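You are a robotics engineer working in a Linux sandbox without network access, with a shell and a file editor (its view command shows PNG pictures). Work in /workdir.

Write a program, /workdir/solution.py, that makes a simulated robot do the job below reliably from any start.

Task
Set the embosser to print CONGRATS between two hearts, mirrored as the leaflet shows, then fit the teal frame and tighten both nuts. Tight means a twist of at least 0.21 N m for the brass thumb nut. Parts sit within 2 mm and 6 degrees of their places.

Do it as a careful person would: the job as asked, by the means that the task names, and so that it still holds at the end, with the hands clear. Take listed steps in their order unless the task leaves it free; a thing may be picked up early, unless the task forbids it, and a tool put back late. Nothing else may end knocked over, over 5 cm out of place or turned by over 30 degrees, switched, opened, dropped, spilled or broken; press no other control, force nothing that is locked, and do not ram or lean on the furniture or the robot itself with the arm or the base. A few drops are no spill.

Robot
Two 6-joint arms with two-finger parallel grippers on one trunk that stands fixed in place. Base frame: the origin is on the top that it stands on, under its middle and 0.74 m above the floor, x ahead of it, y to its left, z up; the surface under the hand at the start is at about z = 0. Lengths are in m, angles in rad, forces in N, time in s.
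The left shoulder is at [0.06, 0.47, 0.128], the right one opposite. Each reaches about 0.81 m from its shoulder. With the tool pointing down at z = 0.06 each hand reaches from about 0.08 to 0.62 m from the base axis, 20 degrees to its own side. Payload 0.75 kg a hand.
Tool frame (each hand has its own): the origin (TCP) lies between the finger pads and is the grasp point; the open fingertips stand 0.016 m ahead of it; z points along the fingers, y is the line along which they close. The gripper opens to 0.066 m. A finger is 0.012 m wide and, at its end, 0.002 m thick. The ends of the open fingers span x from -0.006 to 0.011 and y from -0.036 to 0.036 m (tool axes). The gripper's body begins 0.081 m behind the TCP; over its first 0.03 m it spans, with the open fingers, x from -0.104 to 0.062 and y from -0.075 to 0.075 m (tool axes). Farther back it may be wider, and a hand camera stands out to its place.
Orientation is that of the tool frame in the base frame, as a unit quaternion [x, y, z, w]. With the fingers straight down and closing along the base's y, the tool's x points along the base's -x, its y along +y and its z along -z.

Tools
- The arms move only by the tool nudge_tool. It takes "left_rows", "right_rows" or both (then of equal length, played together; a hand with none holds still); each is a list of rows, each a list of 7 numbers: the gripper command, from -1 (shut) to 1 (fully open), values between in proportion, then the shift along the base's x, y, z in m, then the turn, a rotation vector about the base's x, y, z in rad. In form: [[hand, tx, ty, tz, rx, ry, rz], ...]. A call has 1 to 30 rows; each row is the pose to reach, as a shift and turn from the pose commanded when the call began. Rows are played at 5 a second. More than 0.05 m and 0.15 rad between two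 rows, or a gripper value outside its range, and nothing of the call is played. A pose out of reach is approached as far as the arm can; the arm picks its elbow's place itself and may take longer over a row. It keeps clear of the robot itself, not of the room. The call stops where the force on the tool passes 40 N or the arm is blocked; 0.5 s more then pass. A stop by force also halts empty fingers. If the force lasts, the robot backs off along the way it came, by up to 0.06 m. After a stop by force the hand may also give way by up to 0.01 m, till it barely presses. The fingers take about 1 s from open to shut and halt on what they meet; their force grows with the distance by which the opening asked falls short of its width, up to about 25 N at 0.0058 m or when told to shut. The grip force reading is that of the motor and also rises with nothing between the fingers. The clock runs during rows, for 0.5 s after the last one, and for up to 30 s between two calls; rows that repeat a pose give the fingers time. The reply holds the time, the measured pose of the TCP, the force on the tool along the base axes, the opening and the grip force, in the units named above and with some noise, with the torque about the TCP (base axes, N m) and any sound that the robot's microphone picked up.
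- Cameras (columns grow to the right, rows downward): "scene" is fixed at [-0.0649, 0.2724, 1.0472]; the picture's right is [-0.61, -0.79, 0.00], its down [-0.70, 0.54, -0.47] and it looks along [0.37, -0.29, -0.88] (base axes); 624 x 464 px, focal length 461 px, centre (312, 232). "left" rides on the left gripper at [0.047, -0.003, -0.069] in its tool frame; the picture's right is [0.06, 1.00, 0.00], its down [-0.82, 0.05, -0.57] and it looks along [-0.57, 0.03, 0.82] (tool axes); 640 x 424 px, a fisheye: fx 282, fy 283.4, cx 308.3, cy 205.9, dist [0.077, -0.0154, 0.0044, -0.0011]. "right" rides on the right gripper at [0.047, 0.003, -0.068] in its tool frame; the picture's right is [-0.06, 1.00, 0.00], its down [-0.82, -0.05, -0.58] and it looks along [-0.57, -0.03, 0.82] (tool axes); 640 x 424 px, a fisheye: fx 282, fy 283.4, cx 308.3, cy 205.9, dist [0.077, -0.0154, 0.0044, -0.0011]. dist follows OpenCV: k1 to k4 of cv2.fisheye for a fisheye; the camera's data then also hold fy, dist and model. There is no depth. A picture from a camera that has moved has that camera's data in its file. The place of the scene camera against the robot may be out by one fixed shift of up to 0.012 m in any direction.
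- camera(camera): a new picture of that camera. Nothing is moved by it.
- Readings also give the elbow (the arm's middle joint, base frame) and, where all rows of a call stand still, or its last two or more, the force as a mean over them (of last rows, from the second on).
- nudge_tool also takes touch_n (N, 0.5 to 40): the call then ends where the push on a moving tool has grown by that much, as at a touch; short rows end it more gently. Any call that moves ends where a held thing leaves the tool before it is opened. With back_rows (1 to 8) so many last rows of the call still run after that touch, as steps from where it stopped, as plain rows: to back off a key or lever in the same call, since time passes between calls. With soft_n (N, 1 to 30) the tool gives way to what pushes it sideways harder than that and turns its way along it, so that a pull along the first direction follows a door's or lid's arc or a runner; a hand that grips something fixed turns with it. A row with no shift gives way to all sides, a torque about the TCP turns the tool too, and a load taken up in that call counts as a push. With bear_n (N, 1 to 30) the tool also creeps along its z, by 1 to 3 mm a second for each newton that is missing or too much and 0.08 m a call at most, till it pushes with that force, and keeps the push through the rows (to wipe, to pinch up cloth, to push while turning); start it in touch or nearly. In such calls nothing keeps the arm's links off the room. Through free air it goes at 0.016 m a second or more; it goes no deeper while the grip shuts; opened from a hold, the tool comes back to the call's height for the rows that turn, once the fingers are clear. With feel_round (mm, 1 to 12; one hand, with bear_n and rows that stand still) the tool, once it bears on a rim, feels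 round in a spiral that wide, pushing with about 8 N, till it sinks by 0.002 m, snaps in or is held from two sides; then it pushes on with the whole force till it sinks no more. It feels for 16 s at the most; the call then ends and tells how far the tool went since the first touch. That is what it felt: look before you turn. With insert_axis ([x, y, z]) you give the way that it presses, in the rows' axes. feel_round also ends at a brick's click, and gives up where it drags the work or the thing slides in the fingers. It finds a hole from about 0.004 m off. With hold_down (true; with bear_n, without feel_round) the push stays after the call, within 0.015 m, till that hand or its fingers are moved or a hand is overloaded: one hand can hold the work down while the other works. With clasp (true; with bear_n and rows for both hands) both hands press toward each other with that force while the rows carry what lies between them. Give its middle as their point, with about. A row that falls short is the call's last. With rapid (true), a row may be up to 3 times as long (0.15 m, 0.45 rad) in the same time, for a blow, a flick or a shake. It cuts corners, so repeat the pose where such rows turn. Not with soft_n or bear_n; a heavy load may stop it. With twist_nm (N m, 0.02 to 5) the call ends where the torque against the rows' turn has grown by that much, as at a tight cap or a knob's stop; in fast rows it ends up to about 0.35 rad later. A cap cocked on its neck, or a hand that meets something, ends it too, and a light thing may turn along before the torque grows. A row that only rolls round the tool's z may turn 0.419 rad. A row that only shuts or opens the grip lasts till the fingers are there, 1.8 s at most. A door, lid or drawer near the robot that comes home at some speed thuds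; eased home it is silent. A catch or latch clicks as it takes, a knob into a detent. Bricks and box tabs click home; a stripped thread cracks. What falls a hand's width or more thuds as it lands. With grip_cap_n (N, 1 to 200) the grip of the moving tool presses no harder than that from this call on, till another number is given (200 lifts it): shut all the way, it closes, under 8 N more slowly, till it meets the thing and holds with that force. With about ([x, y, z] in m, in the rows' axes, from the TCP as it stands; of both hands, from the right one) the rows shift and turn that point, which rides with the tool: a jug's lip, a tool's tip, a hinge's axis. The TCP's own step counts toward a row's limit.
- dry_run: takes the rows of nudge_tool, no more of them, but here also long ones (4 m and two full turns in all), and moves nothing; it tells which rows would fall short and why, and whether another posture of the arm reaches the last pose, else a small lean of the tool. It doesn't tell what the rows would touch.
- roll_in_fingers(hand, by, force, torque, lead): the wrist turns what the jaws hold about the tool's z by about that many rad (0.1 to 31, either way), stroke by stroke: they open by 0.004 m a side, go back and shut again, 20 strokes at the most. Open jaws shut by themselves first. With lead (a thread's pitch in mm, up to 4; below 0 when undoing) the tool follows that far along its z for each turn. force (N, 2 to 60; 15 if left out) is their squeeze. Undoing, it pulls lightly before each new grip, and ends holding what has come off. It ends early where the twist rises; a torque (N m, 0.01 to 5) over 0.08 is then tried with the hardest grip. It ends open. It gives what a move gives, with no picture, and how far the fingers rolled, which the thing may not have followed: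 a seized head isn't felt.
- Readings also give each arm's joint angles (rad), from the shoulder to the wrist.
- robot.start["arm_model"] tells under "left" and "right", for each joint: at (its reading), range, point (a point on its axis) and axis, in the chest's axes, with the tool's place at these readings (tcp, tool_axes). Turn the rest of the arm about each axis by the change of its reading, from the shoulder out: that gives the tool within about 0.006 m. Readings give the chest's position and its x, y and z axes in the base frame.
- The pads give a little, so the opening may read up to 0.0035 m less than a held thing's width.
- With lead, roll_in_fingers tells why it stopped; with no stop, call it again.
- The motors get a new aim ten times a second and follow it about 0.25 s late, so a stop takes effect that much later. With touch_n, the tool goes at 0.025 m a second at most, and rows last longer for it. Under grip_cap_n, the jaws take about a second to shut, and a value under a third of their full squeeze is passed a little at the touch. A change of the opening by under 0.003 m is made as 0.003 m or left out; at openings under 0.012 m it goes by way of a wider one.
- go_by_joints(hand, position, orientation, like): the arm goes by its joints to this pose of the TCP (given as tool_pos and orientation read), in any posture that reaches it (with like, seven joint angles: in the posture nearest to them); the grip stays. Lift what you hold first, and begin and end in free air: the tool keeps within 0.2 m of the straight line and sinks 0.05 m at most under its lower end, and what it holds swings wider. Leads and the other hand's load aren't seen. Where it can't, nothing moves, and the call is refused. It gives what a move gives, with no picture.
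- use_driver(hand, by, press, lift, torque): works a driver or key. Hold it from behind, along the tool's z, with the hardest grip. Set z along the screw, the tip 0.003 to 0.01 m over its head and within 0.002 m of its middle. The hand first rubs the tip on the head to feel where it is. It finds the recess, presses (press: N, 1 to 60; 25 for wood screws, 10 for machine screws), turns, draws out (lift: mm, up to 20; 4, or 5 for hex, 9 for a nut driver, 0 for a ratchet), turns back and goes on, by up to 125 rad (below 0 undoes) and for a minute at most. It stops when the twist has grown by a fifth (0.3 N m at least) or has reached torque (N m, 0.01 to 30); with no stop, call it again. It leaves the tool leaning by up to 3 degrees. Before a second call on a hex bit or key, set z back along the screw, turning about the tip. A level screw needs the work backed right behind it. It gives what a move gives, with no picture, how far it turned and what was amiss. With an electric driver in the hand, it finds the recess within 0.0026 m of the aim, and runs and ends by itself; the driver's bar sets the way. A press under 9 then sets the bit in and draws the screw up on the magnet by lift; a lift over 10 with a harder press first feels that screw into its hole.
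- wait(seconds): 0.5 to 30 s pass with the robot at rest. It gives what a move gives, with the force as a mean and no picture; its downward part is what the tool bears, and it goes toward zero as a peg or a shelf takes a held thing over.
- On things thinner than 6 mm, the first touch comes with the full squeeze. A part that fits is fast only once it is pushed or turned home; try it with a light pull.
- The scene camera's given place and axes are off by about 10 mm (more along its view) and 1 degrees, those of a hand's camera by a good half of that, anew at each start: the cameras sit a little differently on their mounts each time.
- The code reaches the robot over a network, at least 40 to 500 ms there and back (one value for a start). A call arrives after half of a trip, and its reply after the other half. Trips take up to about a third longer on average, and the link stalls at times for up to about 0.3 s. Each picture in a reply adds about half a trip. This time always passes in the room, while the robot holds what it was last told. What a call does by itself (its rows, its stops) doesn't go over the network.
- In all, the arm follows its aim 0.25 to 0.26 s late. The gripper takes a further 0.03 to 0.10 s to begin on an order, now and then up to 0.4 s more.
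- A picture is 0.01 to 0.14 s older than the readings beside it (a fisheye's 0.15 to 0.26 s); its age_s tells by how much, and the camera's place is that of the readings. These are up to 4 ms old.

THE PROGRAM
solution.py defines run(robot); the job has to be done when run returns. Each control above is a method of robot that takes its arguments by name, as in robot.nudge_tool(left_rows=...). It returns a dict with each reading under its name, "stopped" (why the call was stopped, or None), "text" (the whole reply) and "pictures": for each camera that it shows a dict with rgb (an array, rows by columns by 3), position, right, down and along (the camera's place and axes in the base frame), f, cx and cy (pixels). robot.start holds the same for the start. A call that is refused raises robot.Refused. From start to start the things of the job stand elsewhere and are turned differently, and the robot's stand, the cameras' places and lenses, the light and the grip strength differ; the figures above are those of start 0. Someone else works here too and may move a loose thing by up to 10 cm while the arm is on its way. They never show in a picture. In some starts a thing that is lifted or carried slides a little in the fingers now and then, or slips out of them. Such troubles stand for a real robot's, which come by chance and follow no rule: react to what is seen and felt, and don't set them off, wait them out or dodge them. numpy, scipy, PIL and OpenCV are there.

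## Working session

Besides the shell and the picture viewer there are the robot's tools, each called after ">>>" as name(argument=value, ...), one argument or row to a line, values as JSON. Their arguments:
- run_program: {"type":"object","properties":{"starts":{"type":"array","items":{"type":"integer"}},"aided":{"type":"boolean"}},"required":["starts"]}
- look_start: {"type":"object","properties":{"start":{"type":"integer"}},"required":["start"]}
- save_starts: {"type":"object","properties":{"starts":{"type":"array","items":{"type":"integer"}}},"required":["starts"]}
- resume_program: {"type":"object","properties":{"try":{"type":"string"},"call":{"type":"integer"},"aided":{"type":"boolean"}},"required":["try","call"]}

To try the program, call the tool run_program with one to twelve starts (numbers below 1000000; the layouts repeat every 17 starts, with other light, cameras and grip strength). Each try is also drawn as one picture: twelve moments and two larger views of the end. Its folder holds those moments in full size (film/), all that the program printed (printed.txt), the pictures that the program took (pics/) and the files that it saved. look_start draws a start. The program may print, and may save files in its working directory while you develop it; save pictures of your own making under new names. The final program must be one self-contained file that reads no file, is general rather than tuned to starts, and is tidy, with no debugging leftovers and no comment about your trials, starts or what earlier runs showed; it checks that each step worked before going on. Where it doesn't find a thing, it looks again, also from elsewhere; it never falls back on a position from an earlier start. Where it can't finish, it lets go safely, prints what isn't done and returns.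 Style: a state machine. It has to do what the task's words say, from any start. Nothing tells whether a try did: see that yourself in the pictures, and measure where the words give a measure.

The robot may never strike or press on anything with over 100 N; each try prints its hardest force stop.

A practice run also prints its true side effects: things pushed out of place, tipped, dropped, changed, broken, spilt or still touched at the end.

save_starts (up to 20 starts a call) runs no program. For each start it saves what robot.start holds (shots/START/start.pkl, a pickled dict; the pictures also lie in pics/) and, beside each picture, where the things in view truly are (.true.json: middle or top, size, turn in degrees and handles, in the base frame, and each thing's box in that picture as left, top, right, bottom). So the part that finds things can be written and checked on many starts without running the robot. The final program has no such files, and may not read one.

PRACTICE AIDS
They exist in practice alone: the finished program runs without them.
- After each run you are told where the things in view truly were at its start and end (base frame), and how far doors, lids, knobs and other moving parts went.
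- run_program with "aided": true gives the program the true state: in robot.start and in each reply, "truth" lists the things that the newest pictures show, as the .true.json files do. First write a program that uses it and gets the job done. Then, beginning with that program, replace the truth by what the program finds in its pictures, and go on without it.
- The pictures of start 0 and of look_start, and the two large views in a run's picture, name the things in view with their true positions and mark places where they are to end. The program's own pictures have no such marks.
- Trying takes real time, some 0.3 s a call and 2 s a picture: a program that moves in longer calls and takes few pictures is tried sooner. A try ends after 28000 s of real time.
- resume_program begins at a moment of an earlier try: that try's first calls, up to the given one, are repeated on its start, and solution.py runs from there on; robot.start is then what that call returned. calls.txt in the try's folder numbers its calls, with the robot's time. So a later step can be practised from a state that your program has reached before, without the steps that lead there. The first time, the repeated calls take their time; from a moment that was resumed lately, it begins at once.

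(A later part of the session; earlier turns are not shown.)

```bash
cd /workdir && ls -la . src dev runs && wc -l src/*.py && cat dev/build.sh && cat src/a_math.py src/b_edges.py
```

```text
.:
total 92
drwxr-xr-x  8 agent agent  4096 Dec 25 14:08 .
drwxr-xr-x 22 root  root   4096 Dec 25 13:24 ..
drwxr-xr-x  2 agent agent  4096 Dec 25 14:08 dev
drwxr-xr-x  2 agent agent  4096 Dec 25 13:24 pics
drwxr-xr-x  7 agent agent  4096 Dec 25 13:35 runs
drwxr-xr-x 19 agent agent  4096 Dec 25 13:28 shots
-rw-r--r--  1 agent agent 59699 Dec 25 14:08 solution.py
drwxr-xr-x  2 agent agent  4096 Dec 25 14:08 src
drwxr-xr-x  3 agent agent  4096 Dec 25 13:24 start0

dev:
total 18924
drwxr-xr-x 2 agent agent    4096 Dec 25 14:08 .
drwxr-xr-x 8 agent agent    4096 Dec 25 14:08 ..
-rw-r--r-- 1 agent agent     278 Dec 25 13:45 M12.pkl
-rw-r--r-- 1 agent agent 2046607 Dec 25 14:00 a.png
-rw-r--r-- 1 agent agent 3277861 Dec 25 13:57 b.png
-rwxr-xr-x 1 agent agent     176 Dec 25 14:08 build.sh
-rw-r--r-- 1 agent agent 1373347 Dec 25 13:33 c.png
-rw-r--r-- 1 agent agent     776 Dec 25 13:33 crop.py
-rw-r--r-- 1 agent agent    1759 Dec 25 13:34 exp_base.py
-rw-r--r-- 1 agent agent    6104 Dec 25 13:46 finger.pkl
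-rw-r--r-- 1 agent agent     536 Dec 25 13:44 finger0.py
-rw-r--r-- 1 agent agent    2359 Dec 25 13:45 finger1.py
-rw-r--r-- 1 agent agent    3377 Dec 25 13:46 finger2.py
-rw-r--r-- 1 agent agent    6210 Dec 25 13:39 fitgeo.py
-rw-r--r-- 1 agent agent     688 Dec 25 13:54 fric.py
-rw-r--r-- 1 agent agent    5252 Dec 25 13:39 geo.pkl
-rw-r--r-- 1 agent agent    1504 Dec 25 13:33 geo.py
-rw-r--r-- 1 agent agent  747095 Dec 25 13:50 geo2.pkl
-rw-r--r-- 1 agent agent    7309 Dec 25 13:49 geo2.py
-rw-r--r-- 1 agent agent    2407 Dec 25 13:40 kin0.py
-rw-r--r-- 1 agent agent     781 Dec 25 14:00 leaf1.py
-rw-r--r-- 1 agent agent 4259979 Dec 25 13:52 letters.pkl
-rw-r--r-- 1 agent agent    1664 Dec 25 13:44 lib.py
-rw-r--r-- 1 agent agent    1452 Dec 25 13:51 load_views.py
-rw-r--r-- 1 agent agent    1666 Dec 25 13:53 maps.py
-rw-r--r-- 1 agent agent     536 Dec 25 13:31 mont.py
-rw-r--r-- 1 agent agent    1316 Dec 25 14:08 offline0.py
-rw-r--r-- 1 agent agent 2576796 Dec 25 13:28 ov0.png
-rw-r--r-- 1 agent agent 2691503 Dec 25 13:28 ov1.png
-rw-r--r-- 1 agent agent    1204 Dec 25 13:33 ov1.py
-rw-r--r-- 1 agent agent 2251208 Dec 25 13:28 ov2.png
-rw-r--r-- 1 agent agent     961 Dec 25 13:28 overview.py
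-rw-r--r-- 1 agent agent     719 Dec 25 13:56 quant.py
-rw-r--r-- 1 agent agent     900 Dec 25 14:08 rec.py
-rw-r--r-- 1 agent agent    3015 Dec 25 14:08 t_survey.py
-rw-r--r-- 1 agent agent    3378 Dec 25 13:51 tile1.py

runs:
total 28
drwxr-xr-x 7 agent agent 4096 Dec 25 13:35 .
drwxr-xr-x 8 agent agent 4096 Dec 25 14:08 ..
drwxr-xr-x 3 agent agent 4096 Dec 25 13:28 002_start1
drwxr-xr-x 4 agent agent 4096 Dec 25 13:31 003_start0
drwxr-xr-x 4 agent agent 4096 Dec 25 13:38 004_start0
drwxr-xr-x 4 agent agent 4096 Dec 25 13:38 004_start12
drwxr-xr-x 4 agent agent 4096 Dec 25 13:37 004_start4

src:
total 72
drwxr-xr-x 2 agent agent  4096 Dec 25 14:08 .
drwxr-xr-x 8 agent agent  4096 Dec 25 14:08 ..
-rw-r--r-- 1 agent agent  1723 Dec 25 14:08 a_math.py
-rw-r--r-- 1 agent agent  9846 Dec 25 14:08 b_edges.py
-rw-r--r-- 1 agent agent  8122 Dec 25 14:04 c_parts.py
-rw-r--r-- 1 agent agent  3293 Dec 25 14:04 d_belief.py
-rw-r--r-- 1 agent agent 10579 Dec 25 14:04 e_arm.py
-rw-r--r-- 1 agent agent 16238 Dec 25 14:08 f_scene.py
-rw-r--r-- 1 agent agent  5983 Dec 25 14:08 g_plan.py
   86 src/a_math.py
  205 src/b_edges.py
  169 src/c_parts.py
   87 src/d_belief.py
  226 src/e_arm.py
  304 src/f_scene.py
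  106 src/g_plan.py
 1183 total
#!/bin/bash
# usage: dev/build.sh [extra files appended]
cd /workdir; cat src/*.py "$@" > solution.py; python3 -m py_compile solution.py; rm -rf __pycache__; wc -l solution.py
import itertools
import math

import cv2
import numpy as np
from scipy.optimize import least_squares, linear_sum_assignment
from scipy.spatial.transform import Rotation

MM = 0.001
DEG = math.pi / 180
X_AXIS, Y_AXIS, UP = np.eye(3)


# ---------------------------------------------------------------- rigid motions

def rot(vector):
    return cv2.Rodrigues(np.asarray(vector, float))[0]


def rotvec(matrix):
    return Rotation.from_matrix(matrix).as_rotvec()


def pose(R=None, p=(0, 0, 0)):
    T = np.eye(4)
    if R is not None:
        T[:3, :3] = R
    T[:3, 3] = p
    return T


def shift(x=0.0, y=0.0, z=0.0):
    return pose(None, (x, y, z))


def flat(x, y, yaw, z=0.0):
    return pose(rot(UP * yaw), (x, y, z))


def yaw_of(T):
    return math.atan2(T[1, 0] - T[0, 1], T[0, 0] + T[1, 1])


def tilt_of(T):
    return math.acos(np.clip(T[2, 2], -1, 1))


def inv(T):
    return pose(T[:3, :3].T, -T[:3, :3].T @ T[:3, 3])


def apply(T, points):
    return np.asarray(points, float) @ T[:3, :3].T + T[:3, 3]


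def step_to_pose(step):
    return pose(rot(step[3:]), step[:3])


def pose_to_step(T):
    return np.r_[T[:3, 3], rotvec(T[:3, :3])]


def adjoint(T):
    """Carries a small step (shift, turn) from T's own axes into the axes that T is given in."""
    R, p = T[:3, :3], T[:3, 3]
    return np.block([[R, np.cross(p, R.T).T], [np.zeros((3, 3)), R]])


def spread(*sigmas):
    return np.diag(np.square(sigmas))


def wrap(angle):
    return (angle + math.pi) % (2 * math.pi) - math.pi


def unit(v):
    v = np.asarray(v, float)
    return v / (np.linalg.norm(v, axis=-1, keepdims=True) + 1e-12)


def orthonormal(columns):
    u, _, vt = np.linalg.svd(np.array(columns, float).T)
    return u @ vt


# ---------------------------------------------------------------- pictures and outline fitting

class Lens:
    """The fisheye of a hand camera."""

    def __init__(self, picture):
        self.f = np.array([picture["f"], picture.get("fy", picture["f"])], float)
        self.c = np.array([picture["cx"], picture["cy"]], float)
        self.k = np.array(picture["dist"], float)
        self.shape = picture["rgb"].shape[:2]
        v, u = np.mgrid[:self.shape[0], :self.shape[1]]
        self.grid = self.rays(np.stack([u, v], -1)).astype(np.float32)
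        self.inside = self.grid[..., 2] > math.cos(60 * DEG)

    def _bend(self, t):
        t2 = t * t
        return 1 + t2 * (self.k[0] + t2 * (self.k[1] + t2 * (self.k[2] + t2 * self.k[3])))

    def project(self, X):
        r = np.hypot(X[..., 0], X[..., 1]) + 1e-12
        t = np.minimum(np.arctan2(r, X[..., 2]), 1.6)
        return X[..., :2] * (t * self._bend(t) / r)[..., None] * self.f + self.c

    def rays(self, uv):
        xy = (np.asarray(uv, float) - self.c) / self.f
        bent = np.linalg.norm(xy, axis=-1) + 1e-12
        t = bent
        for _ in range(10):
            t = bent / self._bend(t)
        return np.concatenate([xy * (np.sin(t) / bent)[..., None], np.cos(t)[..., None]], -1)


class Photo:
    """A white-balanced picture with one channel for each colour that matters."""

    def __init__(self, rgb, lens):
        self.lens = lens
        img = cv2.GaussianBlur(rgb.astype(np.float32), (0, 0), 0.6)
        some = img[::4, ::4][lens.inside[::4, ::4]]
        top = some.max(1)
        grey = some[(top > 0.55 * np.percentile(top, 75)) & (top < 250)]
        chroma = np.log(grey[:, [0, 2]] + 1) - np.log(grey[:, 1:2] + 1)
        cast = np.median(chroma, 0)
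        for radius in (0.15, 0.08, 0.05):
            near = np.linalg.norm(chroma - cast, axis=1) < radius
            if near.any():
                cast = np.median(chroma[near], 0)
        level = np.median(grey[:, 1])
        balanced = img / (np.exp([cast[0], 0, cast[1]]) * level).astype(np.float32)
        red, green, blue = np.log(balanced + 0.08).transpose(2, 0, 1)
        self.channels = {"light": np.log(balanced.mean(2) + 0.25), "red": red - 1.3 * green + 0.3 * blue,
                         "teal": (green + blue) / 2 - red, "gold": (red + green) / 2 - blue}
        self.clear = lens.inside.copy()

    def sample(self, channel, uv):
        uv = np.asarray(uv, np.float32)
        return cv2.remap(self.channels[channel], uv[..., 0], uv[..., 1], cv2.INTER_LINEAR,
                         borderMode=cv2.BORDER_REPLICATE)

    def shows(self, uv):
        h, w = self.clear.shape
        u, v = np.round(uv[..., 0]).astype(int), np.round(uv[..., 1]).astype(int)
        return (u > 1) & (u < w - 2) & (v > 1) & (v < h - 2) & self.clear[v.clip(0, h - 1), u.clip(0, w - 1)]


CHANNELS = ("light", "red", "teal", "gold")


class Outline:
    """Sample points on the edges of a part, in its own frame.

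    Each has its tangent, the way along which the channel rises (zero if either way may),
    and a face that must look at the camera. Boxes (low and high corner) hide what lies behind them.
    """

    def __init__(self, boxes=()):
        self.rows = np.zeros((0, 14))
        self.boxes = [(np.eye(4), np.array(lo, float), np.array(hi, float)) for lo, hi in boxes]

    def add(self, points, tangents, rising=(0, 0, 0), face=(0, 0, 0), channel="light", tag=0):
        rows = np.zeros((len(points), 14))
        rows[:, 0:3], rows[:, 3:6], rows[:, 6:9], rows[:, 9:12] = points, unit(tangents), rising, unit(face)
        rows[:, 12], rows[:, 13] = CHANNELS.index(channel), tag
        self.rows = np.vstack([self.rows, rows])

    def line(self, a, b, gap, *args, trim=1.2 * MM, **kwargs):
        a, b = np.array(a, float), np.array(b, float)
        length = np.linalg.norm(b - a)
        count = max(1, round((length - 2 * trim) / gap))
        along = (trim + (np.arange(count) + 0.5) / count * (length - 2 * trim)) / length
        self.add(a + along[:, None] * (b - a), b - a, *args, **kwargs)

    def circle(self, centre, radius, count, outward, **kwargs):
        angles = np.arange(count) * 2 * math.pi / count
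        out = np.stack([np.cos(angles), np.sin(angles), 0 * angles], 1)
        self.add(np.array(centre) + radius * out, np.cross(UP, out), outward * out, **kwargs)

    def joined(self, other, T=np.eye(4)):
        both = Outline()
        rows = other.rows.copy()
        rows[:, :12] = (rows[:, :12].reshape(-1, 4, 3) @ T[:3, :3].T).reshape(-1, 12)
        rows[:, :3] += T[:3, 3]
        both.rows = np.vstack([self.rows, rows])
        both.boxes = self.boxes + moved_boxes(other.boxes, T)
        return both


def moved_boxes(boxes, T):
    return [(T @ B, lo, hi) for B, lo, hi in boxes]


def hidden(points, eye, boxes, grow=0.0):
    """Which points lie behind one of the boxes, seen from the eye."""
    out = np.zeros(len(points), bool)
    for B, lo, hi in boxes:
        back = inv(B)
        start = apply(back, points)
        way = apply(back, eye) - start
        way[np.abs(way) < 1e-9] = 1e-9
        a, b = (lo - grow - start) / way, (hi + grow - start) / way
        enter, leave = np.minimum(a, b).max(1), np.maximum(a, b).min(1)
        out |= (enter < leave) & (leave > 0) & (enter < 1)
    return out


class Fit:
    """Result of an outline fit: the pose in the camera, how firmly and which way the edges pull, and what matched."""

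    def __init__(self, T, info, pull, rows, error):
        self.T, self.info, self.pull, self.rows, self.error = T, info, pull, rows, error
        self.count = int(np.sum(error < 1.0))
        self.share = self.count / max(len(error), 1)

    def share_of(self, tag):
        error = self.error[self.rows[:, 13] == tag]
        return float(np.mean(error < 1.0)) if len(error) else 0.0


def edge_candidates(photo, outline, T, reach, blockers, far):
    """For each visible outline point: the edges along its normal, and how a small step moves it there."""
    rows, eye = outline.rows, inv(T)[:3, 3]
    to_eye = eye - rows[:, :3]
    uv = photo.lens.project(apply(T, rows[:, :3]))
    keep = photo.shows(uv) & (np.sum(unit(to_eye) * rows[:, 9:12], 1) >= np.where(rows[:, 9:12].any(1), 0.06, -1))
    keep &= np.linalg.norm(to_eye, axis=1) < far
    keep[keep] = ~hidden(rows[keep, :3], eye, outline.boxes, -0.15 * MM)
    keep[keep] = ~hidden(rows[keep, :3], eye, blockers, 1.2 * MM)
    rows, uv = rows[keep], uv[keep]
    if len(rows) < 6:
        return None
    points = rows[:, :3]
    flow = np.stack([(photo.lens.project(apply(T, points + 1e-5 * axis)) - uv) / 1e-5 for axis in np.eye(3)], -1)
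    tangent = unit(np.einsum("nij,nj->ni", flow, rows[:, 3:6]))
    normal = tangent[:, ::-1] * [-1, 1]
    across = np.einsum("ni,nij->nj", normal, flow)
    sign = np.sign(np.sum(across * rows[:, 6:9], 1))
    s = np.arange(-reach - 1.5, reach + 1.6, 0.5)
    slope = np.zeros((len(rows), len(s) - 4))
    for index in np.unique(rows[:, 12]):
        mine = rows[:, 12] == index
        line = uv[mine, None] + normal[mine, None] * s[:, None]
        profile = sum(photo.sample(CHANNELS[int(index)], line + side * tangent[mine, None]) for side in (-1.2, 0, 1.2))
        slope[mine] = (profile[:, 4:] + profile[:, 3:-1] - profile[:, 1:-3] - profile[:, :-4]) / 9
    slope = np.where(sign[:, None] == 0, np.abs(slope), slope * sign[:, None])
    before, here, after = slope[:, :-2], slope[:, 1:-1], slope[:, 2:]
    peaks = np.where((here > before) & (here >= after) & (here > 0.008), here, 0)
    place = s[3:-3] + 0.25 * (before - after) / np.minimum(before - 2 * here + after, -1e-9)
    best = np.argsort(-peaks, 1)[:, :4]
    peaks, place = np.take_along_axis(peaks, best, 1), np.take_along_axis(place, best, 1)
    weight = peaks / (peaks + 0.02) * np.sqrt(peaks / (peaks[:, :1] + 1e-9))
    return rows, np.hstack([across, np.cross(points, across)]), np.where(peaks > 0, place, 1e3), weight


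def fit_outline(photo, outline, T, cov, blockers=(), far=0.6, starts=60):
    """Finds a part near the pose T (in the camera), which is uncertain by cov (in the part's axes)."""
    prior = np.linalg.inv(cov)
    rng = np.random.default_rng(0)
    total = np.zeros(6)
    found = edge_candidates(photo, outline, T, 1, blockers, far)
    if found is None:
        return None
    wide = float(np.clip(2.5 * np.sqrt(np.percentile(np.einsum("ni,ij,nj->n", found[1], cov, found[1]), 80)), 3, 40))
    for reach, tries, widths in ((wide, starts, np.geomspace(max(wide / 4, 1.5), 1.0, 9)),
                                 (max(3.0, wide / 4), 1, (1.5, 1.0, 1.0, 0.7)), (2.5, 1, (0.7, 0.6, 0.5, 0.5))):
        found = edge_candidates(photo, outline, T @ step_to_pose(total), round(reach), blockers, far)
        if found is None:
            return None
        rows, J, place, weight = found
        outer = (J[:, :, None] * J[:, None, :]).reshape(len(J), 36)
        steps = rng.standard_normal((tries, 6)) @ np.linalg.cholesky(cov).T
        steps[0] = 0
        for width in widths:
            miss = place - (steps @ J.T)[..., None]
            pull = weight / (1 + (miss / width) ** 2) ** 2
            trust = pull / (pull.sum(2, keepdims=True) + 0.1) / (2 * width ** 2)
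            info = (trust.sum(2) @ outer).reshape(-1, 6, 6)
            force = (trust * miss).sum(2) @ J - (steps + total) @ prior
            steps = steps + np.linalg.solve(info + prior, force[..., None])[..., 0]
        miss = place - (steps @ J.T)[..., None]
        score = (weight / (1 + miss ** 2)).max(2).sum(1)
        best = int(np.argmax(score - 0.5 * np.einsum("mi,ij,mj->m", steps + total, prior, steps + total)))
        total = pose_to_step(step_to_pose(total) @ step_to_pose(steps[best]))
    return Fit(T @ step_to_pose(total), info[best], prior @ total, rows, np.abs(miss[best]).min(1))
```

```bash
cd /workdir && cat src/c_parts.py src/d_belief.py
```

```text
# ---------------------------------------------------------------- the shapes of the parts

WORD = "♥CONGRATS♥"                     # mirrored: it runs from the robot's right to its left
RAIL_TOP, POCKET_FLOOR, POCKET_PITCH = 20 * MM, 13.6 * MM, 20.97 * MM
STUD_X, STUD_TOP = 143 * MM, 42 * MM
FRAME_HEIGHT, NUT_HEIGHT = 10 * MM, 18 * MM
LETTER_FOOT, LETTER_TOP = 24.3 * MM, 26 * MM
PAGE_LEAN = 34 * DEG
BODY, GLYPH, BORE = 1, 2, 3             # tags of outline points


def mm(*values):
    return np.array(values, float) * MM


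def pocket(index):
    return shift((4.5 - index) * POCKET_PITCH, 0, POCKET_FLOOR)


def rail_outline():
    rail = Outline([(mm(-162, -28, 0), mm(162, 28, 13))] + [(mm(x - 3, -3, 20), mm(x + 3, 3, 41)) for x in (-143, 143)])
    for s in (-1, 1):
        for a, b, out in (((-161.6, s * 27.5), (161.6, s * 27.5), s * Y_AXIS),
                          ((s * 161.6, -27.5), (s * 161.6, 27.5), s * X_AXIS)):
            rail.line(mm(*a, 20), mm(*b, 20), 5 * MM, -out, tag=BODY)
        for index in range(len(WORD)):
            x = pocket(index)[0, 3] / MM
            rail.line(mm(x - 9.8, s * 14.45, 20), mm(x + 9.8, s * 14.45, 20), 5 * MM, s * Y_AXIS, -s * Y_AXIS)
            rail.line(mm(x + s * 9.8, -14.45, 20), mm(x + s * 9.8, 14.45, 20), 5 * MM, s * X_AXIS,
                      0.15 * UP - s * X_AXIS)
        rail.circle((s * STUD_X, 0, STUD_TOP), 2.15 * MM, 8, 0)
    return rail


def frame_outline():
    frame = Outline([(mm(-160, -22, 1.5), mm(160, -10.6, 10)), (mm(-160, 10.6, 1.5), mm(160, 22, 10)),
                     (mm(-160, -22, 1.5), mm(-106, 22, 10)), (mm(106, -22, 1.5), mm(160, 22, 10))])
    for s in (-1, 1):
        for a, b, out, gap in (((-160, s * 21.9), (160, s * 21.9), s * Y_AXIS, 7),
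                               ((s * 160, -21.9), (s * 160, 21.9), s * X_AXIS, 4),
                               ((-106, s * 10.55), (106, s * 10.55), -s * Y_AXIS, 7),
                               ((s * 106, -10.55), (s * 106, 10.55), -s * X_AXIS, 4)):
            frame.line(mm(*a, 10), mm(*b, 10), gap * MM, -out, -out, "teal", BODY)
            frame.line(mm(*a, 10), mm(*b, 10), gap * MM, -out, out - 0.1 * UP, "light", BODY)
        frame.circle((s * STUD_X, 0, FRAME_HEIGHT), 3.3 * MM, 10, 1, tag=BORE)
    return frame


def nut_outline():
    nut = Outline([(mm(-9.5, -9.5, 0), mm(9.5, 9.5, 18))])
    angles = np.arange(36) * 10 * DEG
    out = np.stack([np.cos(angles), np.sin(angles), 0 * angles], 1)
    along = np.cross(UP, out)
    nut.add(13.9 * MM * out + NUT_HEIGHT * UP, along, -out, 0.15 * UP - out, "gold", BODY)
    nut.add(13.7 * MM * out + NUT_HEIGHT * UP, along, -out, out - 0.15 * UP, "light")
    nut.add(13.9 * MM * out + 6 * MM * UP, along, -out, out, "gold", BODY)
    nut.circle(NUT_HEIGHT * UP, 3.9 * MM, 14, 1, tag=BORE)
    return nut


def leaflet_outline():
    page = pose(rot(X_AXIS * (math.pi / 2 - PAGE_LEAN)))
    sheet = Outline([(mm(-210, 0, -2), mm(210, 320, 0))])
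    sheet.line(mm(-210, 2, 0), mm(210, 2, 0), 8 * MM, Y_AXIS, tag=BODY)
    for s in (-1, 1):
        sheet.line(mm(s * 210, 2, 0), mm(s * 210, 200, 0), 8 * MM, -s * X_AXIS)
    return Outline().joined(sheet, page)


def finger_outline(opening):
    edges = (((-0.5, 0.1, 14), (-21, 5.8, -42.4), -X_AXIS, 2.5), ((1.5, 0, 15.7), (10, 0, 15.8), UP, 1.4),
             ((8.5, 5.5, -29.3), (10.7, 6.7, -40.8), -X_AXIS, 2), ((11.7, 6.8, -43.5), (18.2, 7.4, -50.3), -X_AXIS, 1.6),
             ((19.1, 7.7, -55.6), (12.1, 7.2, -55.9), UP, 1.4), ((9.5, 1.8, 16.6), (18.6, 21.8, -28.9), X_AXIS, 2.1))
    fingers = Outline()
    for s in (-1, 1):
        for a, b, rising, gap in edges:
            a, b = [(mm(*end) + opening / 2 * Y_AXIS) * (1, s, 1) for end in (a, b)]
            fingers.line(a, b, gap * MM, rising, trim=0)
    return fingers


def finger_hulls(opening):
    """Corner points of convex pieces that cover the fingers, in the tool frame."""
    pieces = (((-0.5, 0, 16), (10, 2, 16), (19, 22, -29), (-21, 6, -42)),
              ((19, 22, -29), (28, 35, -50), (28, 8, -50), (21, 6, -37), (-21, 6, -42), (-23, 7, -58), (25, 9, -65)))
    return [(mm(*piece) + opening / 2 * Y_AXIS) * (1, s, 1) for piece in pieces for s in (-1, 1)]


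def arc(x, y, a, b, first, last):
    angles = np.linspace(first, last, 40) * DEG
    return list(zip(x + a * np.cos(angles), y + b * np.sin(angles)))


BOWL = [(-4, -6), (-4, 6)] + arc(0.5, 2.7, 3.8, 3.3, 90, -90) + [(-4, -0.6)]
STROKES = {                             # middle lines in mm, as the letters print
    "♥": [],
    "A": [[(-5, -6), (0, 6), (5, -6)], [(-3.4, -2.3), (3.4, -2.3)]],
    "C": [arc(0.6, 0, 5.2, 6.1, 45, 315)],
    "E": [[(4, 6), (-4, 6), (-4, -6), (4, -6)], [(-4, 0), (3, 0)]],
    "G": [arc(0.3, 0, 5.2, 6.1, 45, 345) + [(5.3, -1), (1.2, -1)]],
    "N": [[(-4.5, -6), (-4.5, 6), (4.5, -6), (4.5, 6)]],
    "O": [arc(0, 0, 5, 6, 0, 360)],
    "P": [BOWL],
    "R": [BOWL, [(0, -0.6), (4.5, -6)]],
    "S": [arc(0, 3, 4.2, 3, 25, 270) + arc(0, -3, 4.2, 3, 90, -155)],
    "T": [[(-5, 6), (5, 6)], [(0, 6), (0, -6)]],
}
SAME_UPSIDE_DOWN = "NOS"


class Glyph:
    """The raised, mirrored letter of a tile: as a drawing, and as an outline together with the tile's body."""

    SIZE, CELL = 240, 0.1 * MM
    PATCH = np.stack([*np.meshgrid(*[np.linspace(-9.3, 9.3, 32) * MM] * 2), np.zeros((32, 32))], -1)

    def __init__(self, letter):
        self.letter = letter
        ink = np.zeros((self.SIZE, self.SIZE), np.uint8)

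        def cells(points):
            return np.round((mm(*points) * (-1, 1) / self.CELL + self.SIZE / 2) * 16).astype(np.int32)

        cv2.polylines(ink, [cells(stroke) for stroke in STROKES[letter]], False, 1, 24, shift=4)
        if letter == "♥":
            cv2.fillPoly(ink, [cells(arc(3.4, 3, 3.5, 3.5, -45, 165) + arc(-3.4, 3, 3.5, 3.5, 15, 225) + [(0, -5.8)])],
                         1, shift=4)
        self.ink = ink.astype(np.float32)
        self.soft = cv2.GaussianBlur(self.ink, (0, 0), 8)
        self.middle = np.r_[(np.argwhere(ink).mean(0)[::-1] - self.SIZE / 2) * self.CELL, 0]
        self.outline = self._body()
        rise = np.gradient(cv2.GaussianBlur(self.ink, (0, 0), 3))
        for contour in cv2.findContours(ink, cv2.RETR_LIST, cv2.CHAIN_APPROX_NONE)[0]:
            u, v = contour[::14, 0].T
            inward = unit(np.stack([rise[1][v, u], rise[0][v, u], 0.0 * u], 1))
            points = np.stack([u - self.SIZE / 2, v - self.SIZE / 2, 0 * u], 1) * self.CELL
            for z, face in ((LETTER_TOP, inward + 0.15 * UP), (LETTER_FOOT, -inward)):
                self.outline.add(points + z * UP, np.cross(UP, inward), inward, face, "red", GLYPH)

    @staticmethod
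    def _body():
        body = Outline([(mm(-8.7, -9.4, 0), mm(8.7, 9.4, 24.3)), (mm(-8.8, -13.6, 0), mm(8.8, 13.6, 3.6)),
                        (mm(-6, -7, 24.3), mm(6, 7, 24.3))])
        for s in (-1, 1):
            edges = [((-8.7, s * 9.4, 24.3), (8.7, s * 9.4, 24.3)), ((s * 8.7, -9.4, 24.3), (s * 8.7, 9.4, 24.3)),
                     ((-8.8, s * 13.6, 3.6), (8.8, s * 13.6, 3.6)), ((-8.8, s * 13.6, 0), (8.8, s * 13.6, 0)),
                     ((s * 8.8, -13.6, 0), (s * 8.8, 13.6, 0))]
            edges += [((s * 8.7, t * 9.4, 3.6), (s * 8.7, t * 9.4, 24.3)) for t in (-1, 1)]
            for a, b in edges:
                body.line(mm(*a), mm(*b), 2.2 * MM, tag=BODY)
        return body

    def drawn(self, points):
        cells = (points[..., :2] / self.CELL + self.SIZE / 2).astype(np.float32)
        return cv2.remap(self.soft, cells[..., 0], cells[..., 1], cv2.INTER_LINEAR)

    def likeness(self, photo, T):
        """Correlation between the picture and this letter on a tile with the pose T in the camera."""
        points = self.PATCH + LETTER_TOP * UP
        ray = points - inv(T)[:3, 3]
        ray /= np.maximum(-ray[..., 2:], 1e-3)
        drawing = np.max([self.drawn(points + ray * depth) for depth in mm(0, 0.85, 1.7)], 0)
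        return float(standard(drawing) @ standard(photo.sample("red", photo.lens.project(apply(T, points)))))


def standard(patch):
    return unit(patch.ravel() - patch.mean())


# ---------------------------------------------------------------- what is known of every pose

class Belief:
    """A Kalman filter over the arms' joint errors, the cameras' mounts and the poses of the things."""

    def __init__(self):
        self.cov = np.zeros((0, 0))
        self.members = []

    def enrol(self, member, cov):
        member.slot = slice(len(self.cov), len(self.cov) + len(cov))
        self.cov = np.pad(self.cov, (0, len(cov)))
        self.cov[member.slot, member.slot] = cov
        self.members.append(member)

    def fade(self, slot, keep, cov):
        """Keeps a share of what is known of some states, and adds doubt to them."""
        self.cov[slot] *= keep
        self.cov[:, slot] *= keep
        self.cov[slot, slot] += cov

    def expect(self, thing, camera):
        """The thing's pose in the camera, and how it depends on the states."""
        T = thing.pose()
        return inv(camera.pose()) @ T, adjoint(inv(T)) @ (thing.sensitivity() - camera.sensitivity())

    def absorb(self, thing, camera, fit):
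        trust = min(1.0, 50 / max(fit.count, 1))
        info, pull = trust * fit.info, trust * fit.pull
        back = adjoint(inv(fit.T))
        noise = back @ spread(*mm(0.08, 0.08, 0.08), 0.0004, 0.0004, 0.0004) @ back.T
        applied = np.zeros(len(self.cov))
        for _ in range(3):
            T, H = self.expect(thing, camera)
            cross = self.cov @ H.T
            gain = cross @ np.linalg.inv(np.eye(6) + info @ (noise + H @ cross))
            change = gain @ (pull + info @ (pose_to_step(inv(T) @ fit.T) + H @ applied))
            for member in self.members:
                member.correct((change - applied)[member.slot])
            applied = change
        self.cov -= gain @ info @ cross.T
        self.cov = (self.cov + self.cov.T) / 2


class Thing:
    """Something rigid, placed relative to its carrier: the table (None), another thing or an arm."""

    def __init__(self, belief, kind, outline, local, cov, carrier=None):
        self.belief, self.kind, self.outline = belief, kind, outline
        self.local, self.carrier = local, carrier
        self.quality = 0.0
        belief.enrol(self, cov)

    def pose(self):
        return self.local if self.carrier is None else self.carrier.pose() @ self.local

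    def position(self):
        return self.pose()[:3, 3]

    def boxes(self):
        return moved_boxes(self.outline.boxes, self.pose())

    def sensitivity(self):
        S = np.zeros((6, len(self.belief.cov))) if self.carrier is None else self.carrier.sensitivity()
        S[:, self.slot] = adjoint(self.pose())
        return S

    def correct(self, step):
        self.local = self.local @ step_to_pose(step)

    def put(self, T, cov, carrier=None):
        """Forgets where it was: it is now at about T in the base frame, and rides on the carrier."""
        self.local, self.carrier = (T if carrier is None else inv(carrier.pose()) @ T), carrier
        self.belief.fade(self.slot, 0, cov)

    def doubt(self, cov):
        self.belief.fade(self.slot, 1, cov)


def on_table(shift_sigma, turn_sigma):
    return spread(shift_sigma, shift_sigma, 0.1 * MM, 0.001, 0.001, turn_sigma)


def anyhow(shift_sigma, turn_sigma):
    return spread(*[shift_sigma] * 3, *[turn_sigma] * 3)
```

```bash
cd /workdir && cat src/e_arm.py src/g_plan.py
```

```text
# ---------------------------------------------------------------- the arms

DOWN = pose(np.diag([-1.0, 1.0, -1.0]))     # the tool pointing down, its camera towards the robot
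FULL_OPENING = 66 * MM


class Interrupted(Exception):
    """A move was stopped or fell far short."""


class Arm:
    """One arm. Its true joint angles are the read ones plus an error that the cameras measure;
    each joint also trails its aim by a play that is learnt from move to move and led by."""

    JOINTS = [0, 1, 3, 4, 5, 6]
    WOBBLE = np.array([0.7, 0.9, 1.2, 2.0, 2.0, 2.0]) * 1e-3
    STRAIGHT_ELBOW = 0.5

    def __init__(self, robot, side, belief):
        self.robot, self.side, self.belief = robot, side, belief
        start, model = robot.start, robot.start["arm_model"][side]
        chest = pose(orthonormal(start["chest axes"]), start["chest position"])
        self.home = np.array(model["at"])[self.JOINTS]
        self.limits = np.array(model["range"])[self.JOINTS].T
        self.points = apply(chest, np.array(model["point"])[self.JOINTS])
        self.axes = unit(np.array(model["axis"])[self.JOINTS] @ chest[:3, :3].T)
        self.home_pose = chest @ pose(orthonormal(model["tool_axes"]), model["tcp"])
        self.shoulder = self.points[1]

        self.error = np.zeros(12)           # a lasting part, and a part that changes with the posture
        belief.enrol(self, spread(*np.array([1.2, 1.2, 1.5, 3, 3, 4]) * DEG, *self.WOBBLE))
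        picture = start["pictures"][side]
        self.lens = Lens(picture)
        self.given_mount = inv(self.home_pose) @ self._camera_reading(picture)
        self.camera = Thing(belief, "camera", None, self.given_mount, spread(*mm(4, 4, 7), 0.01, 0.01, 0.01), self)

        self.q = self.home.copy()
        self.opening, self.grip = start[f"{side}_opening"], 1.0
        self.aim = self.q.copy()
        self.friction = np.array([np.zeros(6), [0.0065, 0.011, 0.009, 0.018, 0.014, 0.007]]).T    # middle, play
        self.friction_cov = np.array([spread(play, 0.3 * play) for play in self.friction[:, 1]])

    # -- kinematics

    def chain(self, q):
        """The tool's pose, and the twist that each joint gives it."""
        R, p, twists = np.eye(3), np.zeros(3), np.zeros((2, 6, 3))
        for i, (axis, point, turn) in enumerate(zip(self.axes, self.points, q - self.home)):
            twists[0, i], twists[1, i] = R @ point + p, R @ axis
            R = R @ rot(axis * turn)
            p = twists[0, i] - R @ point
        return pose(R, p) @ self.home_pose, np.vstack([np.cross(twists[0], twists[1]).T, twists[1].T])

    def tool_at(self, q):
        return self.chain(q + self.error[:6] + self.error[6:])[0]

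    def pose(self):
        return self.tool_at(self.q)

    def sensitivity(self):
        S = np.zeros((6, len(self.belief.cov)))
        S[:, self.slot] = np.tile(self.chain(self.q + self.error[:6] + self.error[6:])[1], 2)
        return S

    def correct(self, step):
        self.error += step

    def _miss(self, q, T):
        now, twists = self.chain(q)
        return np.r_[T[:3, 3] - now[:3, 3], rotvec(T[:3, :3] @ now[:3, :3].T)], adjoint(shift(*-now[:3, 3])) @ twists

    def solve(self, T, near=None, roll_slack=0.0):
        """Joint readings that put the true tool at T, or None. The last joint may stop short by roll_slack."""
        error = self.error[:6] + self.error[6:]
        if near is None:
            way = T[:3, 3] - self.shoulder
            q = np.array([math.atan2(way[1], way[0]) * self.axes[0, 2], 0.2, 1.4, 0, 1.5, 0])
            q[5] = rotvec(self.chain(q)[0][:3, :3].T @ T[:3, :3])[2] * np.sign(self.axes[5] @ self.home_pose[:3, 2])
        else:
            q = near + error
        for _ in range(20):
            miss, J = self._miss(q, T)
            if np.abs(miss).max() < 1e-5:
                break
            step = np.linalg.solve(J.T @ J + 1e-6 * np.eye(6), J.T @ miss)
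            q = q + step / max(1.0, np.abs(step).max() / 0.4)
        else:
            return None
        q = q - error
        if near is None:
            q[5] = wrap(q[5])
        allowed = q.clip(self.limits[0] + 0.06, self.limits[1] - 0.06)
        if q[2] < self.STRAIGHT_ELBOW or np.any(np.abs(q - allowed) > [0, 0, 0, 0, 0, roll_slack]):
            return None
        return allowed

    # -- readings

    @staticmethod
    def _camera_reading(picture):
        return pose(orthonormal([picture["right"], picture["down"], picture["along"]]), picture["position"])

    def _set_joints(self, q, T, sigmas):
        """Takes the joint angles that agree best with the read ones and with the read pose of the tool."""
        miss, J = self._miss(q, T)
        weighted = J.T / np.square(sigmas[1:]).repeat(3)
        q = q + np.linalg.solve(weighted @ J + np.eye(6) / sigmas[0] ** 2, weighted @ miss)
        travel = np.abs(q - self.q) @ [1, 1, 1, 1, 1, 0.3]
        keep = math.exp(-travel / 0.5 - min(travel, 0.02))
        self.error[6:] *= keep
        self.belief.fade(slice(self.slot.start + 6, self.slot.stop), keep, (1 - keep ** 2) * spread(*self.WOBBLE))
        self.q = q

    def read(self, reply):
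        side = self.side
        T = pose(Rotation.from_quat(reply[f"{side}_orientation"]).as_matrix(), reply[f"{side}_tool_pos"])
        self._set_joints(np.array(reply[f"{side}_joint angles"])[self.JOINTS], T, (0.0006, 0.1 * MM, 0.0008))
        self.opening = reply[f"{side}_opening"]
        return reply

    def snap(self):
        picture = self.robot.camera(camera=self.side)["pictures"][self.side]
        self._set_joints(self.q, self._camera_reading(picture) @ inv(self.given_mount), (0.002, 0.1 * MM, 0.0004))
        return picture["rgb"]

    # -- moves

    def lose_aim(self):
        """After a stop, or a move of the robot's own, the aim is only known to be near the joints."""
        self.aim = self.q.copy()
        self.friction[:, 0] = 0
        for cov, play in zip(self.friction_cov, self.friction[:, 1]):
            cov[:] = np.diag([play ** 2, cov[1, 1]])

    def _play(self, aims, **options):
        base, rows = self.chain(self.aim)[0], []
        for aim in aims:
            T = self.chain(aim)[0]
            rows.append([self.grip, *(T[:3, 3] - base[:3, 3]).tolist(), *rotvec(T[:3, :3] @ base[:3, :3].T).tolist()])
        reply = self.read(self.robot.nudge_tool(**{f"{self.side}_rows": rows}, **options))
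        self.aim = aims[-1].copy()
        if reply["stopped"] or np.abs(self.aim - self.friction[:, 0] - self.q).max() > 0.12:
            self.lose_aim()
            raise Interrupted(reply["stopped"] or f"the {self.side} arm fell short")

    def _paced(self, knots, speed):
        """Joint angles along the knots, one for each row, easing in and out."""
        tools = [self.chain(q)[0] for q in knots]
        lengths = [max(np.linalg.norm(b[:3, 3] - a[:3, 3]) / (0.2 * speed),
                       (np.linalg.norm(rotvec(b[:3, :3] @ a[:3, :3].T)) + 1e-9) / 0.11)
                   for a, b in zip(tools, tools[1:])]
        along = np.r_[0, np.cumsum(lengths)]
        count = math.ceil(along[-1] + min(4.0, 2 * along[-1]))
        steps = np.minimum(np.minimum(np.arange(1, count + 1) / 3, (np.arange(count, 0, -1) / 4) ** 1.5), 1)
        return np.stack([np.interp(np.cumsum(steps) / steps.sum() * along[-1], along, joint)
                         for joint in np.transpose(knots)], 1)

    def follow(self, legs, speed=0.12, touching=False):
        """Goes through the legs, each a list of joint angles that leads on from the one before."""
        middle, play = self.friction.T
        start, place, aim, way, aims = self.q, self.q, self.aim, np.zeros(6), []
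        for leg in legs:
            for q in self._paced([start, *leg], speed):
                driven = np.abs(q - place) > 0.0007
                way = np.where(driven, np.sign(q - place), way)
                place = np.where(driven, q, place)
                aim = np.where(way != 0, place + middle + way * play, aim).clip(*self.limits)
                aims.append(aim)
            start = leg[-1]
        travel = np.abs(place - self.q)
        aims = self._within_row_limits(aims) + aims[-1:] * 2
        for first in range(0, len(aims), 22):
            self._play(aims[first:first + 22])
        if not touching:
            self._learn_friction(way, travel)

    def _within_row_limits(self, aims):
        out = []
        for a, b in zip([self.aim] + aims, aims):
            step = pose_to_step(inv(self.chain(a)[0]) @ self.chain(b)[0])
            count = math.ceil(max(np.linalg.norm(step[:3]) / 0.045, np.linalg.norm(step[3:]) / 0.135, 1))
            out += list(np.linspace(a, b, count + 1)[1:])
        return out

    def _learn_friction(self, way, travel):
        for i, cov in enumerate(self.friction_cov):
            cov += spread(0.0003 + 0.006 * min(travel.sum(), 1), 0.0002)
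            if way[i]:
                h = np.array([1, way[i]])
                gain = cov @ h / (h @ cov @ h + 0.0007 ** 2)
                self.friction[i] += gain * (self.aim[i] - self.q[i] - h @ self.friction[i])
                cov -= np.outer(gain, h @ cov)
        self.friction[:, 1] = self.friction[:, 1].clip(0.002, 0.04)

    def straight(self, q_from, T, roll_slack=0.2):
        """A leg on which the tool goes straight to T, or None."""
        start = self.tool_at(q_from)
        turn, way = rotvec(T[:3, :3] @ start[:3, :3].T), T[:3, 3] - start[:3, 3]
        count = math.ceil(max(np.linalg.norm(way) / 0.015, np.linalg.norm(turn) / 0.2, 1))
        leg = [q_from]
        for share in np.arange(1, count + 1) / count:
            leg.append(self.solve(pose(rot(turn * share) @ start[:3, :3], start[:3, 3] + way * share), leg[-1],
                                  roll_slack))
            if leg[-1] is None:
                return None
        return leg[1:]

    def glide(self, T, speed=0.05, touching=False):
        leg = self.straight(self.q, T)
        if leg is None:
            raise Interrupted(f"the {self.side} arm cannot reach")
        self.follow([leg], speed, touching)

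    def settle(self, T, point, within, tries=4):
        """Goes to T, and again while the given point of the tool misses sideways by more than within."""
        for _ in range(tries):
            self.glide(T)
            miss = apply(T, point) - apply(self.pose(), point)
            if np.linalg.norm(miss[:2]) < within and abs(miss[2]) < 2 * within:
                break

    def set_opening(self, opening):
        self.grip = float(np.clip(2 * opening / FULL_OPENING - 1, -1, 1))
        self._play([self.aim] * 2)


# ---------------------------------------------------------------- keeping clear

def hand_points(opening):
    """Points on the skin of the fingers, the camera and the gripper's body, in the tool frame."""
    points = [np.linspace(hull, np.roll(hull, 1, 0), 7).reshape(-1, 3) for hull in finger_hulls(opening)]
    for xs, ys, zs in (((35, 62), (-15, 15), (-55,)), ((-35, 0, 35), range(-75, 76, 25), (-81, -115)),
                       ((-104, -70, 62), (-35, 0, 35), (-81, -115)), ((-50, 50), (-50, 50), (-160, -210))):
        points.append(mm(*itertools.product(xs, ys, zs)))
    return np.vstack(points)


def leaning(towards, angle):
    """The turn that leans a downward tool so that it points that far towards a level direction."""
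    return pose(rot(np.cross(unit([*towards[:2], 0]), UP) * angle))


class Room:
    """The boxes that a hand, and what it holds, has to keep clear of."""

    def __init__(self, scene, arm, but=()):
        boxes = [(np.eye(4), mm(-48, -48, 0), mm(48, 48, 95)), (np.eye(4), mm(-45, -30, 0), mm(25, 45, 600))]
        for other in scene.arms:
            for turn in (0, math.pi / 4):
                base = flat(*other.shoulder[:2], turn)
                boxes += [(base, mm(-95, -40, 0), mm(95, 40, 20)), (base, mm(-40, -95, 0), mm(40, 95, 20)),
                          (base, mm(-45, -45, 0), mm(45, 45, 200))]
        held = [thing for thing in scene.things() if thing.carrier is arm]
        for thing in scene.things():
            if thing not in held and thing not in but:
                boxes += moved_boxes(SOLID[thing.kind], thing.pose()) if thing.kind in SOLID else thing.boxes()[:2] + \
                    moved_boxes([(np.eye(4), mm(-6, -7, 0), mm(6, 7, 26))], thing.pose())
        boxes += scene.clutter
        self.arm = arm
        self.back = np.array([inv(B) for B, _, _ in boxes])
        self.middle = np.array([(lo + hi) / 2 for _, lo, hi in boxes])
        self.half = np.array([(hi - lo) / 2 for _, lo, hi in boxes])
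        self.load = np.zeros((0, 3))
        for thing in held:
            for box in moved_boxes(thing.outline.boxes if thing.kind != "nut" else SOLID["nut"], thing.local):
                ends = corners(box)
                self.load = np.vstack([self.load, *np.linspace(ends[:4], ends[4:], 16 if thing is scene.frame else 2)])

    def distances(self, points):
        local = np.einsum("bij,nj->bni", self.back[:, :3, :3], points) + self.back[:, None, :3, 3]
        beyond = np.abs(local - self.middle[:, None]) - self.half[:, None]
        return (np.linalg.norm(np.maximum(beyond, 0), axis=2) + np.minimum(beyond.max(2), 0)).min(0)

    def clearance(self, poses, opening, load=True):
        skin = np.vstack([hand_points(opening), self.load]) if load else hand_points(opening)
        return min(min(self.distances(points).min(), points[:, 2].min() + 0.004)
                   for points in (apply(T, skin) for T in poses))

    def lifted(self, q, rise, pull=0.0):
        """The joints with the tool raised, and drawn towards the shoulder; at full stretch the shoulder alone lifts."""
        T = self.arm.tool_at(q)
        way = (T[:3, 3] - self.arm.shoulder) * (1, 1, 0)
        pull = min(pull, max(np.linalg.norm(way) - 0.2, 0))
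        raised = self.arm.solve(shift(*(rise * UP - pull * unit(way))) @ T, q, 0.2)
        if raised is None:
            turn = np.array([0, rise / np.linalg.norm(way), 0, 0, 0, 0])
            raised = max(q + turn, q - turn, key=lambda joints: self.arm.tool_at(joints)[2, 3])
        return raised

    def route(self, goal, opening):
        """Legs from where the arm is to the goal: the lowest way that stays well clear."""
        arm, best = self.arm, None
        ends = [arm.tool_at(q) for q in (arm.q, goal)]
        enough = min(0.012, self.clearance(ends, opening) - 0.001)
        lowest = min(T[2, 3] for T in ends)
        for level, pull in itertools.product(lowest + np.array([0, 0.02, 0.045, 0.08, 0.13, 0.2]), (0, 0.07, 0.15)):
            up, over = [self.lifted(q, max(level - T[2, 3], 0), pull) for q, T in zip((arm.q, goal), ends)]
            stations = [arm.q, up, over, goal]
            path = [q for a, b in zip(stations, stations[1:])
                    for q in np.linspace(a, b, 2 + int(np.abs(b - a) @ [25, 25, 20, 10, 10, 5]))[1:]]
            clearance = self.clearance([arm.tool_at(q) for q in path], opening)
            if best is None or clearance > best[0] + 0.002:
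                best = clearance, stations
            if clearance >= enough:
                break
        stations = best[1]
        return [list(np.linspace(a, b, 5)[1:]) for a, b in zip(stations, stations[1:]) if np.abs(b - a).max() > 1e-4]

    def vantage(self, target, distance, yaws):
        """Joints at which the camera sees the target above the fingertips, as nearly from above as can be."""
        arm = self.arm
        sight = unit([-math.sin(12 * DEG), 0, math.cos(12 * DEG)])
        for farther, lean, yaw in itertools.product((1, 1.2, 1.45), np.arange(0, 41, 10) * DEG, yaws):
            T = leaning(target - arm.shoulder, lean) @ flat(0, 0, yaw) @ DOWN @ pose(rot(Y_AXIS * 8 * DEG))
            T[:3, 3] = target - T[:3, :3] @ (arm.camera.local[:3, 3] + sight * distance * farther)
            q = arm.solve(T)
            if q is not None and np.linalg.norm((T[:3, 3] - arm.shoulder)[:2]) > 0.16 and \
                    self.clearance([T], FULL_OPENING) > 0.025:
                return q
        return None


SOLID = {
    "rail": [(np.eye(4), mm(-162, -28, 0), mm(162, 28, 20))] +
            [(np.eye(4), mm(x - 4, -4, 0), mm(x + 4, 4, 42)) for x in (-143, 143)],
    "frame": [(np.eye(4), mm(-160, -22, 0), mm(160, 22, 10))],
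    "nut": [(flat(0, 0, turn), mm(-13, -8, 0), mm(13, 8, 18)) for turn in np.arange(4) * math.pi / 4],
    "leaflet": [(pose(rot(X_AXIS * (math.pi / 2 - PAGE_LEAN + 0.05))), mm(-213, -30, -60), mm(213, 315, 0)),
                (np.eye(4), mm(-213, 100, 0), mm(213, 200, 150))],
}
```

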